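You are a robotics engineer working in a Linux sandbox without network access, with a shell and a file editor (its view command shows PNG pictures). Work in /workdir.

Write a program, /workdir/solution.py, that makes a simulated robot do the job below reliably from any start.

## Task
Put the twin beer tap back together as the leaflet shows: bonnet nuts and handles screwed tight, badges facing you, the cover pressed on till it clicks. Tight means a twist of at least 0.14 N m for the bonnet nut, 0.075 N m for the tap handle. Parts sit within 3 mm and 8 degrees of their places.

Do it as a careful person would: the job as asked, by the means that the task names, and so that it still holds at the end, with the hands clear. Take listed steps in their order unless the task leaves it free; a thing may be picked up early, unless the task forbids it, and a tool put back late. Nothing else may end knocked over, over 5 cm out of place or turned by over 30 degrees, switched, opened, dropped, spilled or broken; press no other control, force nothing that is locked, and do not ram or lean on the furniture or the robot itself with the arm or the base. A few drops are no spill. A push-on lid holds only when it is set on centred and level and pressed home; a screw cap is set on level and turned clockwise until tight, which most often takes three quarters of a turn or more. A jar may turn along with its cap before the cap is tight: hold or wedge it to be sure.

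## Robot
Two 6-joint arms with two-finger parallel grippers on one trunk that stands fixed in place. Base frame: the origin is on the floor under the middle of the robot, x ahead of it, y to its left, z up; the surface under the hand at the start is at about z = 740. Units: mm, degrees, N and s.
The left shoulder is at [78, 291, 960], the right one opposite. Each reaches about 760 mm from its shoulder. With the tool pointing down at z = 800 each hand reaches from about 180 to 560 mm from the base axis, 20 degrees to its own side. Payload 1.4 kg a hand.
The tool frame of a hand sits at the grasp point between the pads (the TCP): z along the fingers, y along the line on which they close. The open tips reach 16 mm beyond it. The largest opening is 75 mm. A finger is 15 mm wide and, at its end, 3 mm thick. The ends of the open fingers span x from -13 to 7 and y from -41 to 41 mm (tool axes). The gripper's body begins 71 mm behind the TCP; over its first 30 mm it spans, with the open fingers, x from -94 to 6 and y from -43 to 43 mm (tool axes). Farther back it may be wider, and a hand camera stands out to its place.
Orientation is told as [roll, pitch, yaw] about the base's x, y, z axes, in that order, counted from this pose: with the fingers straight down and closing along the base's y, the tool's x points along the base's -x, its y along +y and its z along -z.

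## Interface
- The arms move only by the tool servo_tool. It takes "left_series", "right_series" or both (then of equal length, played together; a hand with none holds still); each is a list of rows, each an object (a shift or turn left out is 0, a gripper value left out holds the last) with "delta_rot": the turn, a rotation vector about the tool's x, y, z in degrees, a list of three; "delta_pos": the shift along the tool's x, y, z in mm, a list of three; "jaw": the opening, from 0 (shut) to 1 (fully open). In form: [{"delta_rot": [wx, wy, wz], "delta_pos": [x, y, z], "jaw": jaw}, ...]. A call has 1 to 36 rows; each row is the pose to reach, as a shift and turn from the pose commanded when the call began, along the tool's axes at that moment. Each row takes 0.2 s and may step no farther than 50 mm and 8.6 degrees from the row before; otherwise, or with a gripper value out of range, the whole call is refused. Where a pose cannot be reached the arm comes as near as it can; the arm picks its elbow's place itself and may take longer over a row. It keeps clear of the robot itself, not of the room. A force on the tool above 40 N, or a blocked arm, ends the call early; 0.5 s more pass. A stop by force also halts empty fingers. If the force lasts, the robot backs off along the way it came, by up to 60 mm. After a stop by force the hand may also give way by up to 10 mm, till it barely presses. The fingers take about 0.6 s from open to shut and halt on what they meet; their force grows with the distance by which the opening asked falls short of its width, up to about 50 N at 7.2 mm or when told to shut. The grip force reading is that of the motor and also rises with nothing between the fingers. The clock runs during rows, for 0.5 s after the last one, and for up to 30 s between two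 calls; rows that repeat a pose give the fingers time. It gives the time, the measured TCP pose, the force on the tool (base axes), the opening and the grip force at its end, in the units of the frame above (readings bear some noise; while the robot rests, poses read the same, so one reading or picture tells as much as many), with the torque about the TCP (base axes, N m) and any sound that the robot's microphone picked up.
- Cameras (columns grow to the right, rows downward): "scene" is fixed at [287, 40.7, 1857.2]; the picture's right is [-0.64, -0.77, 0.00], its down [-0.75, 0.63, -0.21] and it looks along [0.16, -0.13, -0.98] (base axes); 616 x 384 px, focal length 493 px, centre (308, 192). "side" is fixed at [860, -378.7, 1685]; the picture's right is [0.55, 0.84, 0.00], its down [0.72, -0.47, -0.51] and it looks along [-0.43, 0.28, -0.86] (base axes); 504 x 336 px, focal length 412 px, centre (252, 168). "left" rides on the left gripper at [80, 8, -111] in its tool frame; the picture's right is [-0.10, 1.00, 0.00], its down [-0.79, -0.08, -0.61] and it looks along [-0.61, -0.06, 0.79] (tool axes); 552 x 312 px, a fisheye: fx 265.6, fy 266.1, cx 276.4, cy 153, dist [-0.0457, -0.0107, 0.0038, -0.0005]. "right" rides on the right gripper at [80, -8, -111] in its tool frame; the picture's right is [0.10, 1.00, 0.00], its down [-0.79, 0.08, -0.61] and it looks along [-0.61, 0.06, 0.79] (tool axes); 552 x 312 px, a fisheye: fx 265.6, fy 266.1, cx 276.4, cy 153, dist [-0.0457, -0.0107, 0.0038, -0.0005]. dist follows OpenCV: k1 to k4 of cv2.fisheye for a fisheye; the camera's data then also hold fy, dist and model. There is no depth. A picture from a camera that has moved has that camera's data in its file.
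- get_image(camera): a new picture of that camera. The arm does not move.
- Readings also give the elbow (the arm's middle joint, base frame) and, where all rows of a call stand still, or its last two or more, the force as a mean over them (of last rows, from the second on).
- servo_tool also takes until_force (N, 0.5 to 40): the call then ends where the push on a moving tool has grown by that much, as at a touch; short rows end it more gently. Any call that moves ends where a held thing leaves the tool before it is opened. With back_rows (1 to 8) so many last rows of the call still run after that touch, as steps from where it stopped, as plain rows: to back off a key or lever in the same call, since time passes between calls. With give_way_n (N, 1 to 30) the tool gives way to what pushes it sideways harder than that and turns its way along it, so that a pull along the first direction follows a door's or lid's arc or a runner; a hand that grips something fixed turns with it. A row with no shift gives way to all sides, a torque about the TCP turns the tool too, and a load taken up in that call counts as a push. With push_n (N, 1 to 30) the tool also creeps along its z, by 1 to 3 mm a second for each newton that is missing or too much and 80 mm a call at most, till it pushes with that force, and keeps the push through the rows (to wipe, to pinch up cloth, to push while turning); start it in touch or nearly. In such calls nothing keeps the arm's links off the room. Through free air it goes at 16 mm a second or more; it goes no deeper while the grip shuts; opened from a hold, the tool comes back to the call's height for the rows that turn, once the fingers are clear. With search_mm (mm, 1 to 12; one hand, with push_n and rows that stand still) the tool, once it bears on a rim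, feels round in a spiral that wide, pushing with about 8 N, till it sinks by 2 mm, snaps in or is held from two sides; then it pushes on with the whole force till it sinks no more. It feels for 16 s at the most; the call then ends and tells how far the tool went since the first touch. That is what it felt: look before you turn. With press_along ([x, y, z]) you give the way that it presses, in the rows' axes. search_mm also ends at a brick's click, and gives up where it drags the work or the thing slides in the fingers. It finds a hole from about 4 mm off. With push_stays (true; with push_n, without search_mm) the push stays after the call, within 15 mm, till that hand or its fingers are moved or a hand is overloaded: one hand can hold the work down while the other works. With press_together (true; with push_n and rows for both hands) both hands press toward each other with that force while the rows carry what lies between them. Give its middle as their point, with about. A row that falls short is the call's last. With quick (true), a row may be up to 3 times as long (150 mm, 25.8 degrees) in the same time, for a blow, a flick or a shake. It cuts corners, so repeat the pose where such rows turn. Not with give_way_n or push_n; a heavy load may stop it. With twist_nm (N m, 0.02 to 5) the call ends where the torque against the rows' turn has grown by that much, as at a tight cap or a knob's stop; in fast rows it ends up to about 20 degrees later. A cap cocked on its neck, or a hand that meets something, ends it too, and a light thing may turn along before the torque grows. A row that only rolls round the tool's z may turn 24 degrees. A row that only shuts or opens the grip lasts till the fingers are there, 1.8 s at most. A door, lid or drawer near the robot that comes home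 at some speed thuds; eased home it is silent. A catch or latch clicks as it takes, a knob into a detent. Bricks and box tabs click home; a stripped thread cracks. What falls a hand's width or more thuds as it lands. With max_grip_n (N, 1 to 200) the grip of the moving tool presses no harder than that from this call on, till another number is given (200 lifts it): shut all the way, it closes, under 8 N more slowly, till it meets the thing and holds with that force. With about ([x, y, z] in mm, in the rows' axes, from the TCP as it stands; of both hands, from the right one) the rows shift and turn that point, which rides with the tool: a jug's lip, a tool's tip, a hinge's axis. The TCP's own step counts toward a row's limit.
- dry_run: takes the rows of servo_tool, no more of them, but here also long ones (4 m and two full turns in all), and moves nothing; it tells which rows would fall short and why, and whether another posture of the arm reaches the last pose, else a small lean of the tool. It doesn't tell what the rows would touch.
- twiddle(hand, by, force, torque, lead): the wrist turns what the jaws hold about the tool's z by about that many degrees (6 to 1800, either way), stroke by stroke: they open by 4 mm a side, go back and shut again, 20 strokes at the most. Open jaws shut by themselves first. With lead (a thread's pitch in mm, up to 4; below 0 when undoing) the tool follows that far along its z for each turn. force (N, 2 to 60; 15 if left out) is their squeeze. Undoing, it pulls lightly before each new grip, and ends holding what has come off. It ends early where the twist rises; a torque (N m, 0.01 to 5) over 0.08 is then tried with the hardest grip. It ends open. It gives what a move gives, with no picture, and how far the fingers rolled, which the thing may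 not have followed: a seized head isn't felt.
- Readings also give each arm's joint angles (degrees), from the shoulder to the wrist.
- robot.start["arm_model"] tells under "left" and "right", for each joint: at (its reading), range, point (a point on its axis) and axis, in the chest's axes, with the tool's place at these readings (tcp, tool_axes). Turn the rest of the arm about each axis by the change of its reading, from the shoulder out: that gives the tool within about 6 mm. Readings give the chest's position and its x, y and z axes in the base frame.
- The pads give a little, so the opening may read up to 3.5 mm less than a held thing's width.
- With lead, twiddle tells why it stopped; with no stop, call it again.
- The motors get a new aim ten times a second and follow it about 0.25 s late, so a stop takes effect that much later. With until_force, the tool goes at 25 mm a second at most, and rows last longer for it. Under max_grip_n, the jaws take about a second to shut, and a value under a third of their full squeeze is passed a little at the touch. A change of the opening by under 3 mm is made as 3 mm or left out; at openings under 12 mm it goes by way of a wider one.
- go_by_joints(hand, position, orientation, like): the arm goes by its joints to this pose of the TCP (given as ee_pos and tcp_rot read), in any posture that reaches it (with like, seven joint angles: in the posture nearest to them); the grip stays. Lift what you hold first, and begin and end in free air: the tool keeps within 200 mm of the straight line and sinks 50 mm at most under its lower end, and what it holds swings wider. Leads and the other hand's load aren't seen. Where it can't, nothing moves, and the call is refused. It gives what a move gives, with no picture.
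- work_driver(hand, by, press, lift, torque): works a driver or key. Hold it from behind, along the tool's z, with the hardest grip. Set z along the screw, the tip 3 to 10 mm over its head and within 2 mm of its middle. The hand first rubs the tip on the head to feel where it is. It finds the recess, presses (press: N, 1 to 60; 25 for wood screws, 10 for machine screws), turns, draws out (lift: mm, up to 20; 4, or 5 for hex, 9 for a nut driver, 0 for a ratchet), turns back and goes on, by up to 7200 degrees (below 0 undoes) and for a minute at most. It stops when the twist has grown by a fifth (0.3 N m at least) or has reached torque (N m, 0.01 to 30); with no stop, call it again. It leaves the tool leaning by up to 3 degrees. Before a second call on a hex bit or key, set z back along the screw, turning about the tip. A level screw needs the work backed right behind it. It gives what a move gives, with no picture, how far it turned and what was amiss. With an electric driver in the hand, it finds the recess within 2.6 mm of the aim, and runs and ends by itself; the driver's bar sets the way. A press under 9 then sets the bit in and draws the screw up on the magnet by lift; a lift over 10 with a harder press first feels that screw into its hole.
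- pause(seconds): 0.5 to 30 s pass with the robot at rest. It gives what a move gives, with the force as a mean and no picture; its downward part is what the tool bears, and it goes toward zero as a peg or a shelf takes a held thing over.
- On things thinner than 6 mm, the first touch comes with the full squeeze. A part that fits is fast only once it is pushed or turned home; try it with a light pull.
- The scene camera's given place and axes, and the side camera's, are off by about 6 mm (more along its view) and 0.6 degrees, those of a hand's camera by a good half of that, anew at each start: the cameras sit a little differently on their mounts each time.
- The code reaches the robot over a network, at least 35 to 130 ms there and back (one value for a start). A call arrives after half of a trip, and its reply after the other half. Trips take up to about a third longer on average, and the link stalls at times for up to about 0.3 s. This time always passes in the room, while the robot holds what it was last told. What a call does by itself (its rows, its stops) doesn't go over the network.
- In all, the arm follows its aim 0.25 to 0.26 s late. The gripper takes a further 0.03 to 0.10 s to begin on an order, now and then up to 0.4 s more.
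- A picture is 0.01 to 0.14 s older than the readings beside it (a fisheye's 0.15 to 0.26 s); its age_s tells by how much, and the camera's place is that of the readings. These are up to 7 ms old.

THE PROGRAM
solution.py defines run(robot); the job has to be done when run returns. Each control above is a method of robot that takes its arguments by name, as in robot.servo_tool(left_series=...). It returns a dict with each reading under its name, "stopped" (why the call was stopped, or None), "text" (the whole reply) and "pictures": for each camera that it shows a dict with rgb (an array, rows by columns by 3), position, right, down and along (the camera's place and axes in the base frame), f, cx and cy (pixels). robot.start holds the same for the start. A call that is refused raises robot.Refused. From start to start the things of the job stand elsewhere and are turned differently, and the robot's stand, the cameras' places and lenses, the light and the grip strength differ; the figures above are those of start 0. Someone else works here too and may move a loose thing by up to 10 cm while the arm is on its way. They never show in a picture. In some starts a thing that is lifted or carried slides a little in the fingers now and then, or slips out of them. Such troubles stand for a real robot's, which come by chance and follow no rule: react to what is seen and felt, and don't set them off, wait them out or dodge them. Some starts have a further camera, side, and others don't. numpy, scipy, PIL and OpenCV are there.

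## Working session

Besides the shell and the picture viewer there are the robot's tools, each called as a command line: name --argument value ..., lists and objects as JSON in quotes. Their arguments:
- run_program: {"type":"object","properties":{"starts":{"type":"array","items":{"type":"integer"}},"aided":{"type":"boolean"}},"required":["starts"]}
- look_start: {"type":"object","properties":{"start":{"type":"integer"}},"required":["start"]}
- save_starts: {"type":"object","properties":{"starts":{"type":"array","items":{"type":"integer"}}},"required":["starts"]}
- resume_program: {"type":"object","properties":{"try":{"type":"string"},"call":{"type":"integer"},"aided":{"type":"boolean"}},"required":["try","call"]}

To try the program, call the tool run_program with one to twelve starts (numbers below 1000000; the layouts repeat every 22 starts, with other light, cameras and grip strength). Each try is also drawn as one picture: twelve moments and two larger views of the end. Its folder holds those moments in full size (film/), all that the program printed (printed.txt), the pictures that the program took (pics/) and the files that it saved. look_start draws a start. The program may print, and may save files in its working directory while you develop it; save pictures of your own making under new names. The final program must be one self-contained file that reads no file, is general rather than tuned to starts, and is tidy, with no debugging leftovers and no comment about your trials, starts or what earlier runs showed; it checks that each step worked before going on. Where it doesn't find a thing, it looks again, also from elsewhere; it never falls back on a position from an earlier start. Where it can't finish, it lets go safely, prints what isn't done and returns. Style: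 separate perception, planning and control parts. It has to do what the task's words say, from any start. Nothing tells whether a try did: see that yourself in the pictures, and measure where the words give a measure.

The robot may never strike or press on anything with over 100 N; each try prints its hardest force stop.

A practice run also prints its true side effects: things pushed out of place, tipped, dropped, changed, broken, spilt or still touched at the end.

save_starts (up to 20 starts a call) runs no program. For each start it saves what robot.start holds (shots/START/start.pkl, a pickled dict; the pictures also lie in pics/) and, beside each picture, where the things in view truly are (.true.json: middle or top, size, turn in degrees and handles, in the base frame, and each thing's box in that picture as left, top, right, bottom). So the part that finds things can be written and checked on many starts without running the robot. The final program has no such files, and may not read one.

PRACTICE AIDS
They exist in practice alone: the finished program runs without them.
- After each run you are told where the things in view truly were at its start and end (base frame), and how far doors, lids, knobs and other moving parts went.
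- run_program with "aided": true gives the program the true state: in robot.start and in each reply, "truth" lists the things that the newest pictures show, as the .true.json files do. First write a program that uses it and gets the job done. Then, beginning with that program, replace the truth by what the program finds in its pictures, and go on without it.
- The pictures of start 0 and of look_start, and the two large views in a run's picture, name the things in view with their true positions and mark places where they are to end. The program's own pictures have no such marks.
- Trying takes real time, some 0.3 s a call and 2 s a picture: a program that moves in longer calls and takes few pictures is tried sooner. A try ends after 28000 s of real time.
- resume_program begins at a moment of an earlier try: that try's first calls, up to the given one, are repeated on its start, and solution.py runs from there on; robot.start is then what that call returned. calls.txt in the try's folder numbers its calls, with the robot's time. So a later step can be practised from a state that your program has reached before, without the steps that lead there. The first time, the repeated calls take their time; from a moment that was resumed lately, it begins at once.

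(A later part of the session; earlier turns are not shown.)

View /workdir/v/a.png

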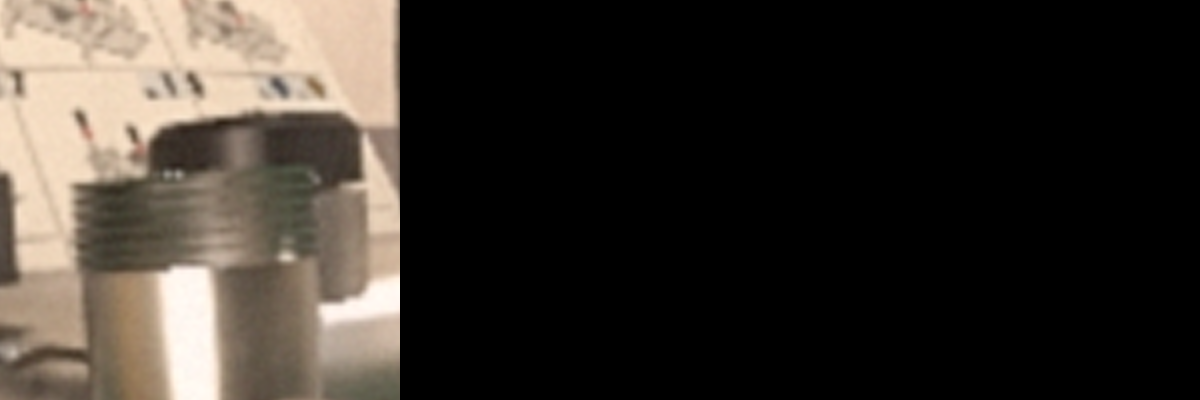

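View /workdir/v/b.png

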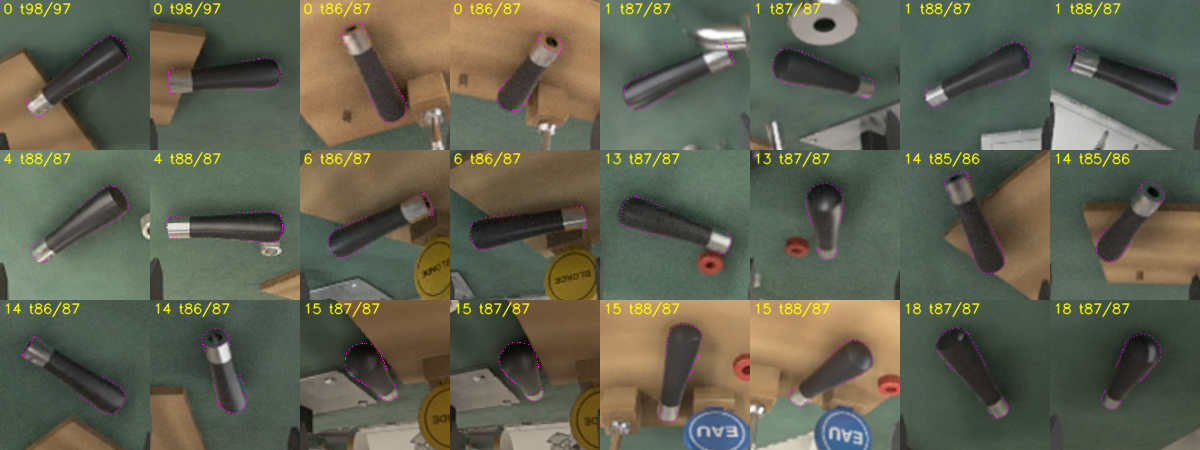

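```bash
cd /workdir; wc -l src/*.py dev/*.py; cat src/a_geometry.py src/b_models.py
```

```text
   318 src/a_geometry.py
   144 src/b_models.py
   248 src/c_fit.py
   320 src/d_survey.py
   220 src/e_parts.py
   114 src/m_paths.py
   103 src/n_grasps.py
   140 src/p_arm.py
   163 src/q_cell.py
   104 src/r_carry.py
    25 dev/arm0.py
    30 dev/cam.py
    19 dev/col.py
    73 dev/dbg.py
    21 dev/e1.py
    29 dev/fing.py
    67 dev/fing2.py
    86 dev/fit0.py
    27 dev/fitkin.py
    64 dev/kin.py
    52 dev/lib.py
     6 dev/show.py
    38 dev/study.py
    28 dev/study2.py
    19 dev/t1.py
    16 dev/t10.py
    13 dev/t11.py
    12 dev/t12.py
    11 dev/t13.py
    37 dev/t14.py
    11 dev/t15.py
    39 dev/t16.py
    25 dev/t2.py
     9 dev/t3.py
    20 dev/t4.py
    17 dev/t5.py
    24 dev/t6.py
    36 dev/t7.py
    30 dev/t8.py
    36 dev/t9.py
    23 dev/tap1.py
    63 dev/tap2.py
    24 dev/util.py
   102 dev/x.py
    86 dev/x0.py
    16 dev/x1.py
    24 dev/x2.py
    17 dev/x3.py
  3149 total
import itertools
import math
from functools import cached_property, lru_cache

import cv2
import numpy as np
from scipy.sparse.csgraph import dijkstra
from scipy.spatial import ConvexHull
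from scipy.spatial.transform import Rotation

# ----------------------------------------------------------------------------
# Geometry: frames, the arms' kinematics, solids
# ----------------------------------------------------------------------------

EX, EY, UP = np.eye(3)
TOOL_DOWN = np.diag([-1.0, 1.0, -1.0])
SIDES = ("left", "right")


def unit(v):
    v = np.asarray(v, float)
    return v / (np.linalg.norm(v, axis=-1, keepdims=True) + 1e-12)


def norm(v):
    return float(np.linalg.norm(v))


def cross(a, b):
    return np.array([a[1] * b[2] - a[2] * b[1], a[2] * b[0] - a[0] * b[2], a[0] * b[1] - a[1] * b[0]])


def rotation(vector):
    """The matrix of a rotation vector given in degrees."""
    return cv2.Rodrigues(np.radians(np.asarray(vector, float)))[0]


def turn_of(matrix):
    """The rotation vector, in degrees, of a matrix."""
    return np.degrees(Rotation.from_matrix(matrix).as_rotvec())


def rx(a):
    c, s = math.cos(math.radians(a)), math.sin(math.radians(a))
    return np.array([[1, 0, 0], [0, c, -s], [0, s, c]])


def ry(a):
    c, s = math.cos(math.radians(a)), math.sin(math.radians(a))
    return np.array([[c, 0, s], [0, 1, 0], [-s, 0, c]])


def rz(a):
    c, s = math.cos(math.radians(a)), math.sin(math.radians(a))
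    return np.array([[c, -s, 0], [s, c, 0], [0, 0, 1]])


def wrap(a):
    return (a + 180.0) % 360.0 - 180.0


def heading(v):
    return math.degrees(math.atan2(v[1], v[0]))


def angle(a, b):
    return math.degrees(math.acos(max(-1.0, min(1.0, float(unit(a) @ unit(b))))))


def swing(a, b):
    """The shortest rotation that takes direction a to direction b."""
    axis = cross(unit(a), unit(b))
    if norm(axis) < 1e-6:
        axis = cross(a, EX if abs(unit(a)[0]) < 0.7 else EY)
    return rotation(unit(axis) * angle(a, b))


class Pose:
    """A place p and an orientation R; `a @ b` chains poses, `a(points)` maps points."""

    __slots__ = ("p", "R")

    def __init__(self, p=(0, 0, 0), R=np.eye(3)):
        self.p, self.R = np.array(p, float), R

    def __matmul__(self, other):
        return Pose(self.p + self.R @ other.p, self.R @ other.R)

    def __call__(self, points):
        return np.asarray(points, float) @ self.R.T + self.p

    @property
    def inv(self):
        return Pose(-self.R.T @ self.p, self.R.T)

    @property
    def axis(self):
        return self.R[:, 2]

    def shifted(self, shift):
        return Pose(self.p + shift, self.R)

    def turned(self, R, about=None):
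        about = self.p if about is None else about
        return Pose(about + R @ (self.p - about), R @ self.R)

    def toward(self, other, share):
        return Pose(self.p + share * (other.p - self.p), rotation(share * turn_of(other.R @ self.R.T)) @ self.R)


def leaning(yaw, lean):
    """Tool orientation that faces `yaw` and leans forward by `lean` from straight down."""
    return rz(yaw) @ ry(-lean) @ TOOL_DOWN


UPPER_ARM, FOREARM, FOREARM_BEND, WRIST, HAND, CRANK = 264.0, 252.25, 13.75, 73.8, 166.4, 44.0
JOINT_LOW = np.array([-148.0, -88.0, 20.0, -88.0, 2.0, -118.0])
JOINT_HIGH = np.array([173.0, 118.0, 175.0, 88.0, 178.0, 118.0])


def sign_of(side):
    return 1.0 if side == "left" else -1.0


def shoulder(side):
    return np.array([60.0, 300.0 * sign_of(side), 960.0])


def arm_chain(q, side):
    """The tool's pose and the points shoulder, elbow, wrist pitch, wrist yaw at joint angles q."""
    s = sign_of(side)
    H = rz(-s * q[0])
    pitch = q[1] + q[2] + q[3]
    points = [shoulder(side) + 20.0 * H[:, 0]]
    for length, a in ((UPPER_ARM, q[1]), (FOREARM, q[1] + q[2] - FOREARM_BEND), (WRIST, pitch)):
        points.append(points[-1] + length * (math.sin(math.radians(a)) * H[:, 0] + math.cos(math.radians(a)) * UP))
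    R = H @ ry(pitch - 180) @ rx(s * (q[4] - 90)) @ TOOL_DOWN @ rz(-s * q[5])
    return Pose(points[-1] + HAND * R[:, 2] + CRANK * R[:, 0], R), np.array(points)


def forward(q, side):
    return arm_chain(q, side)[0]


def inverse(pose, side):
    """Joint angles for a tool pose, or None if it is farther than the arm is long."""
    s = sign_of(side)
    w = pose.p - HAND * pose.R[:, 2] - CRANK * pose.R[:, 0] - shoulder(side)
    yaw = heading(w)
    M = rz(-yaw) @ pose.R
    pitch = math.atan2(M[0, 2], M[2, 2]) % (2 * math.pi)
    c, n = math.cos(pitch), math.sin(pitch)
    roll = math.atan2(n * M[2, 1] - c * M[0, 1], c * M[0, 0] - n * M[2, 0])
    out, up = math.hypot(w[0], w[1]) - 20.0 - WRIST * n, w[2] - WRIST * c
    cos_elbow = (out * out + up * up - UPPER_ARM ** 2 - FOREARM ** 2) / (2 * UPPER_ARM * FOREARM)
    if abs(cos_elbow) > 1:
        return None
    elbow = math.acos(cos_elbow)
    lift = math.atan2(out, up) - math.atan2(FOREARM * math.sin(elbow), UPPER_ARM + FOREARM * cos_elbow)
    sideways = math.asin(max(-1.0, min(1.0, M[1, 2])))
    q = np.degrees([0.0, lift, elbow, pitch - lift - elbow, s * sideways, -s * roll])
    return q + [-s * yaw, 0, FOREARM_BEND, -FOREARM_BEND, 90, 0]


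def jacobian(q, side, point):
    """How a point that rides with the tool moves (mm) and how the tool turns (degrees) for each joint's degree."""
    pose = forward(q, side)
    nudged = [forward(q + 0.01 * axis, side) for axis in np.eye(6)]
    return np.array([np.r_[n(point) - pose(point), turn_of(n.R @ pose.R.T)] for n in nudged]).T / 0.01


def joint_room(q):
    """Degrees left to the nearest joint limit."""
    return -99.0 if q is None else float(min((q - JOINT_LOW).min(), (JOINT_HIGH - q).min()))


def hull_planes(points):
    planes = ConvexHull(points).equations
    return planes[np.unique(planes.round(4), axis=0, return_index=True)[1]]


def circle(count):
    a = np.arange(count) * 2 * np.pi / count
    return np.stack([np.cos(a), np.sin(a), 0 * a], 1)


def line_points(a, b, step):
    count = max(1, round(norm(b - a) / step))
    return a + ((np.arange(count) + 0.5) / count)[:, None] * (b - a), np.tile(unit(b - a), (count, 1))


class Box:
    """A box between two corners; its edges show in pictures unless step is None."""

    def __init__(self, low, high, step=4.0, solid=True, top_only=False):
        low, high = np.minimum(low, high).astype(float), np.maximum(low, high).astype(float)
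        corners = np.array([[x, y, z] for x in (low[0], high[0]) for y in (low[1], high[1]) for z in (low[2], high[2])])
        self.hulls = [corners] if solid else []
        self.solids = [hull_planes(hull) for hull in self.hulls]
        lines = [line_points(corners[i], corners[i | bit], step) for i in range(8) for bit in (1, 2, 4)
                 if step and not i & bit and (i & 1 or not top_only)]
        self.lines = [np.concatenate(part) for part in zip(*lines)] if lines else [np.zeros((0, 3))] * 2

    def edges(self, eye):
        return self.lines


class Turned:
    """A turned solid. The profile's (radius, height) points run from the foot outward and up to the top."""

    def __init__(self, profile, pose=Pose(), step=2.5, smooth=(), solid=True):
        self.profile, self.pose, self.step = np.array(profile, float), pose, step
        self.runs = np.diff(self.profile, axis=0)
        self.normals = unit(self.runs[:, ::-1] * [1, -1])
        self.hulls = []
        if solid:
            rising = np.flatnonzero(self.runs[:, 1] > 0)
            for group in np.split(rising, np.flatnonzero(np.diff(rising) > 1) + 1):
                levels = self.profile[group[0]:group[-1] + 2]
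                self.hulls.append(pose(np.concatenate([circle(12) * r + z * UP for r, z in levels])))
        self.solids = [hull_planes(hull) for hull in self.hulls]
        rings = [(k, circle(max(12, round(2 * np.pi * self.profile[k, 0] / step))))
                 for k in range(1, len(self.profile) - 1)] if step else []
        self.index = np.concatenate([np.full(len(ring), k) for k, ring in rings] or [np.zeros(0, int)])
        self.outward = np.concatenate([ring for _, ring in rings] or [np.zeros((0, 3))])
        self.points = self.outward * self.profile[self.index, :1] + self.profile[self.index, 1:] * UP
        self.sharp = ~np.isin(self.index, smooth)

    def edges(self, eye):
        """Points and tangents of the creases and the outline as seen from `eye`."""
        if not self.step:
            return self.points, self.points
        eye = self.pose.inv(eye)
        sight = eye - self.points
        sight = np.stack([(sight * self.outward).sum(1), sight[:, 2]], 1)
        below = (sight * self.normals[self.index - 1]).sum(1) > 0
        above = (sight * self.normals[self.index]).sum(1) > 0
        keep = (below != above) | (below & above & self.sharp)
        points, tangents = [self.points[keep]], [self.outward[keep][:, [1, 0, 2]] * [-1, 1, 0]]
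        distance, bearing = math.hypot(eye[0], eye[1]) + 1e-9, math.atan2(eye[1], eye[0])
        for start, run, (nr, nz) in zip(self.profile, self.runs, self.normals):
            graze = (nr * start[0] - nz * (eye[2] - start[1])) / (nr * distance) if nr > 0.2 else 2.0
            if abs(graze) < 1 and norm(run) > 0.6 * self.step:
                for a in (bearing + math.acos(graze), bearing - math.acos(graze)):
                    plane = np.array([[math.cos(a), math.sin(a), 0], [0, 0, 1]])
                    line = line_points(start @ plane, (start + run) @ plane, self.step)
                    points.append(line[0])
                    tangents.append(line[1])
        return self.pose(np.concatenate(points)), np.concatenate(tangents) @ self.pose.R.T


def rod(radius, low, high, pose=Pose(), **options):
    return Turned([(0, low), (radius, low), (radius, high), (0, high)], pose, **options)


class Solids:
    """A set of convex solids, each given by its planes."""

    def __init__(self, solids):
        self.list = list(solids)
        self.planes = np.concatenate(self.list or [np.array([[0, 0, 1, 1e6]])]).astype(np.float32)
        self.starts = np.cumsum([0] + [len(s) for s in self.list[:-1]])

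    def distance(self, points):
        """For each point, no more than its distance to the nearest solid; negative inside."""
        heights = self.planes[:, :3] @ np.asarray(points, np.float32).T + self.planes[:, 3:]
        return np.maximum.reduceat(heights, self.starts, axis=0).min(0)

    def hide(self, points, eye, shrink=0.3):
        """Which points cannot be seen from `eye`."""
        at_point = self.planes[:, :3] @ np.asarray(points, np.float32).T + self.planes[:, 3:] + shrink
        at_eye = (self.planes[:, :3] @ np.asarray(eye, np.float32) + self.planes[:, 3] + shrink)[:, None]
        crossing = at_point / (at_point - at_eye + 1e-9)
        enter = np.where(at_point > 0, np.where(at_eye > 0, 2.0, crossing), 0.0)
        leave = np.where(at_eye > 0, crossing, 1.0)
        enter = np.maximum.reduceat(enter, self.starts, axis=0)
        return (enter < np.minimum(np.minimum.reduceat(leave, self.starts, axis=0), 1.0)).any(0)


def moved_solids(solids, pose):
    moved = []
    for planes in solids:
        normals = planes[:, :3] @ pose.R.T
        moved.append(np.column_stack([normals, planes[:, 3] - normals @ pose.p]))
    return moved


class Fixed:
    """A shape as a piece of a larger one."""

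    def __init__(self, shape, pose):
        self.shape, self.pose = shape, pose
        self.hulls, self.solids = [pose(hull) for hull in shape.hulls], moved_solids(shape.solids, pose)

    def edges(self, eye):
        points, tangents = self.shape.edges(self.pose, eye)
        return self.pose(points), tangents @ self.pose.R.T


class Shape:
    """A rigid thing made of boxes and turned solids."""

    def __init__(self, *pieces):
        self.pieces = pieces
        self.hulls = [hull for piece in pieces for hull in piece.hulls]
        self.solids = [solid for piece in pieces for solid in piece.solids]
        self.body = Solids(self.solids)

    def edges(self, pose, eye):
        """The edge points and tangents, in the shape's own frame, that it does not hide itself."""
        eye = pose.inv(eye)
        points, tangents = (np.concatenate(part) for part in zip(*(piece.edges(eye) for piece in self.pieces)))
        seen = ~self.body.hide(points, eye)
        return points[seen], tangents[seen]

    def at(self, pose):
        """The planes of its solids when it has this pose."""
        return moved_solids(self.solids, pose)


# ----------------------------------------------------------------------------
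# Models: the tap, the boards, the parts and the hands (mm)
# ----------------------------------------------------------------------------

TABLE, PLATE_TOP, BOARD_TOP = 740.0, 6.0, 10.0
NECK_X, TAP_Y, NECK_TOP, BOSS_TOP, SOCKET_TOP = -76.0, 70.0, 98.0, 102.0, 102.0


def on_table(x, y, yaw):
    return Pose((x, y, TABLE), rz(yaw))


def tap_shape():
    """The bare tap. Its frame lies on the table under the brass boss; the spouts point along -x."""
    pieces = [Box((-56, -110, 0), (40, 110, PLATE_TOP), 6, top_only=True),
              Turned([(0, -105), (19.5, -105), (22, -102.5), (22, 102.5), (19.5, 105), (0, 105)],
                     Pose((0, 0, 62), rx(90)), 5, smooth=(1, 4)),
              Turned([(20.3, 77), (20.3, 94), (17, 94)]),
              Turned([(17, 94), (17, BOSS_TOP), (0, BOSS_TOP)], step=2)]
    for s in (1, -1):
        y = s * TAP_Y
        barrel, neck = Pose((0, y, 62), ry(90)), Pose((NECK_X, y, 0))
        pieces += [Box((-22, s * 29, PLATE_TOP), (22, s * 43, 47)),
                   Box((-8, y - 12, 62), (8, y + 12, SOCKET_TOP), 2.5),
                   Box((-3, y - 7.5, SOCKET_TOP - 1), (3, y + 7.5, SOCKET_TOP), 2, solid=False, top_only=True),
                   rod(16.3, -40, -10, barrel, step=4), rod(12, -103, -10, barrel, step=4),
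                   rod(6.5, -128, -100, barrel, step=None), rod(6.5, 13, 60, Pose((-129.5, y, 0)), step=None),
                   Turned([(11.5, 62), (11.5, 87.5), (0, 87.5)], neck, smooth=(1,)),
                   Turned([(11.5, 87.5), (12.8, 87.5), (12.8, NECK_TOP), (9.7, NECK_TOP), (9.7, 94)], neck, 2)]
    return Shape(*pieces)


def board_shape(s):
    """A parts board; s is 1 for the one on the left. The blocks stand on the far side, +x."""
    return Shape(Box((-75, -115, 0), (75, 115, BOARD_TOP), 7), Box((27, -14, BOARD_TOP), (53, 14, 38)),
                 Box((33.5, -75 * s - 15, BOARD_TOP), (46.5, -75 * s + 15, 26)),
                 rod(3, BOARD_TOP, 20, Pose((40, 75 * s, 0)), step=None))


TAP = tap_shape()
BOARDS = {"left": board_shape(1), "right": board_shape(-1)}
LEAFLET = np.array([(x, y, z) for x, z in ((-12, 0), (180, 275), (205, 275), (205, 0)) for y in (-222, 222)])

OWN, OTHER, UNSURE, MIRROR = 1, -1, 0, 2


class Kind:
    """A kind of part. Its frame lies at its foot, with z along its axis."""

    either_way = False

    def __init__(self, name, shape, radius, height):
        self.name, self.shape, self.radius, self.height = name, shape, radius, height


class LooseKind(Kind):
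    """A turned part that may lie anywhere. `looks` tells how each stretch of its profile shows `colour`."""

    def __init__(self, name, profile, looks, colour, count, smooth=(), either_way=False):
        body = Turned(profile, step=1.5, smooth=smooth)
        super().__init__(name, Shape(body), *body.profile.max(0))
        self.body, self.colour, self.count, self.either_way = body, colour, count, either_way
        self.spread = max(7.0, self.height / 5)
        step, patches = math.sqrt(self.radius * (self.radius + self.height) / 22), []
        for start, run, (outward, upward), look in zip(body.profile, body.runs, body.normals, looks):
            rows = max(1, round(norm(run) / step))
            for r, z in start + run * ((np.arange(rows) + 0.5) / rows)[:, None]:
                ring = circle(max(6, round(2 * np.pi * r / step)))
                area = 2 * np.pi * r * norm(run) / rows / len(ring)
                patches += [np.r_[way * r + UP * (z - self.height / 2), way * outward + UP * upward, area, look] for way in ring]
        patches = np.array(patches, np.float32)
        self.points, self.normals, self.areas, self.looks = patches[:, :3], patches[:, 3:6], patches[:, 6], patches[:, 7]

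    def radius_at(self, z):
        outer = self.body.profile[self.body.profile[:, 0] > 0.6 * self.radius]
        return float(np.interp(z, outer[:, 1], outer[:, 0]))


COVER = LooseKind("cover", [(0, 0), (21.8, 0), (21.8, 10.8), (18.8, 14), (0, 14)], [OWN] * 4, "grey", 1)
SEAT_RING = LooseKind("seat ring", [(0, 0), (5.3, 0), (8.9, 0), (8.9, 11.8), (5.3, 11.8), (0, 11.8)],
                      [UNSURE, OWN, OWN, OWN, UNSURE], "white", 2, either_way=True)
FRICTION_RING = LooseKind("friction ring", [(0, 0), (7.3, 0), (10.3, 0), (10.3, 8.5), (4.3, 8.5), (0, 8.5)],
                          [UNSURE, OWN, OWN, OWN, UNSURE], "red", 2)
NUT = LooseKind("bonnet nut", [(0, 0), (13.7, 0), (17, 0), (17, 32.8), (15, 35), (5, 35), (0, 35)],
                [OWN, MIRROR, MIRROR, MIRROR, MIRROR, UNSURE], "grey", 2)
HANDLE = LooseKind("handle", [(0, 0), (4.2, 0), (7.8, 0), (7.8, 15), (7.2, 15), (11.5, 80), (8.5, 84), (0, 86)],
                   [UNSURE, UNSURE, OTHER, UNSURE, OWN, OWN, OWN], "black", 2, smooth=(4, 5, 6))
LOOSE_KINDS = (COVER, SEAT_RING, FRICTION_RING, NUT, HANDLE)
LEVER = Kind("ball lever", Shape(Box((-5, -2.2, 0), (5, 2.2, 25), 1.5),
                                 Turned([(0, 24), (6, 24), (7, 28), (9, 28), (9, 32), (4, 32), (4, 72), (0, 72)],
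                                        step=1.5, smooth=(1, 2))), 9, 72)
BADGE = Kind("badge", Shape(Box((-2.5, -7, 0), (2.5, 7, 18), 1.5),
                            rod(25, -4, 4, Pose((0, 0, 42), ry(90)), step=2.0)), 25, 67)


def racked(kind, side):
    """Where a lever or a badge stands on its board."""
    return Pose((40, 0, 12)) if kind is LEVER else Pose((40, -75 * sign_of(side), BOARD_TOP))


SEAT_HEIGHTS = {COVER: 94.0, SEAT_RING: 93.5, LEVER: 81.5, FRICTION_RING: 113.5, NUT: 88.5, HANDLE: 135.0, BADGE: 90.0}
ENTRY_HEIGHTS = {COVER: BOSS_TOP, SEAT_RING: NECK_TOP, LEVER: 105.5, FRICTION_RING: 153.5, NUT: 153.5, HANDLE: 153.5,
                 BADGE: SOCKET_TOP}


def seat_of(kind, side):
    """Where a part belongs, in the tap's frame."""
    y = 0.0 if kind is COVER else TAP_Y * sign_of(side)
    return Pose((0.0 if kind in (COVER, BADGE) else NECK_X, y, SEAT_HEIGHTS[kind]))


FINGER_TIP = 16.3
FINGER_BACK = np.array([[5.9, 3.3, 16.3], [6.0, 3.9, 10.4], [6.2, 5.3, 2.4], [6.3, 6.5, -5.6], [6.5, 8.1, -13.6],
                        [6.7, 12.1, -23.6], [6.9, 16.0, -33.6], [7.1, 19.9, -43.6]])
FINGER_SLOPE = np.array([[-6.2, -0.4, 10.4], [-15.5, 0.0, 2.4], [-24.8, 0.5, -8.6], [-37.4, 1.3, -23.6],
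                         [-50.2, 2.0, -38.6]])
FINGER_LEVELS = np.array([[16.3, -4.0, 6.0, 3.3], [2.4, -15.5, 6.2, 5.3], [-13.6, -29.0, 6.5, 8.1],
                          [-43.6, -55.0, 7.0, 20.0], [-71.0, -85.0, 7.0, 25.0]])


def finger_outline(width):
    """Edge points and tangents of both fingers that show in the hand's own camera."""
    lines = []
    for chain in (FINGER_BACK, FINGER_SLOPE, np.array([[5.9, 0.0, FINGER_TIP], [5.9, 3.0, FINGER_TIP]])):
        for s in (1, -1):
            corners = (chain + [0, width / 2, 0]) * [1, s, 1]
            lines += [line_points(a, b, min(2.0, norm(b - a) / 3)) for a, b in zip(corners, corners[1:])]
    return [np.concatenate(part) for part in zip(*lines)]


def finger_corners(level, width, s):
    z, slope, back, thick = level
    return [(x, s * (width / 2 + y), z) for x, y in ((slope, 0), (back, 0), (back, thick), (slope, 0.6 * thick))]


def hand_solids(width):
    """The fingers and the palm in the tool frame."""
    solids = Box((-94, -50, -101), (8, 50, -69)).solids
    for s in (1, -1):
        for a, b in zip(FINGER_LEVELS, FINGER_LEVELS[1:]):
            solids.append(hull_planes(np.array(finger_corners(a, width, s) + finger_corners(b, width, s))))
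    return solids
```

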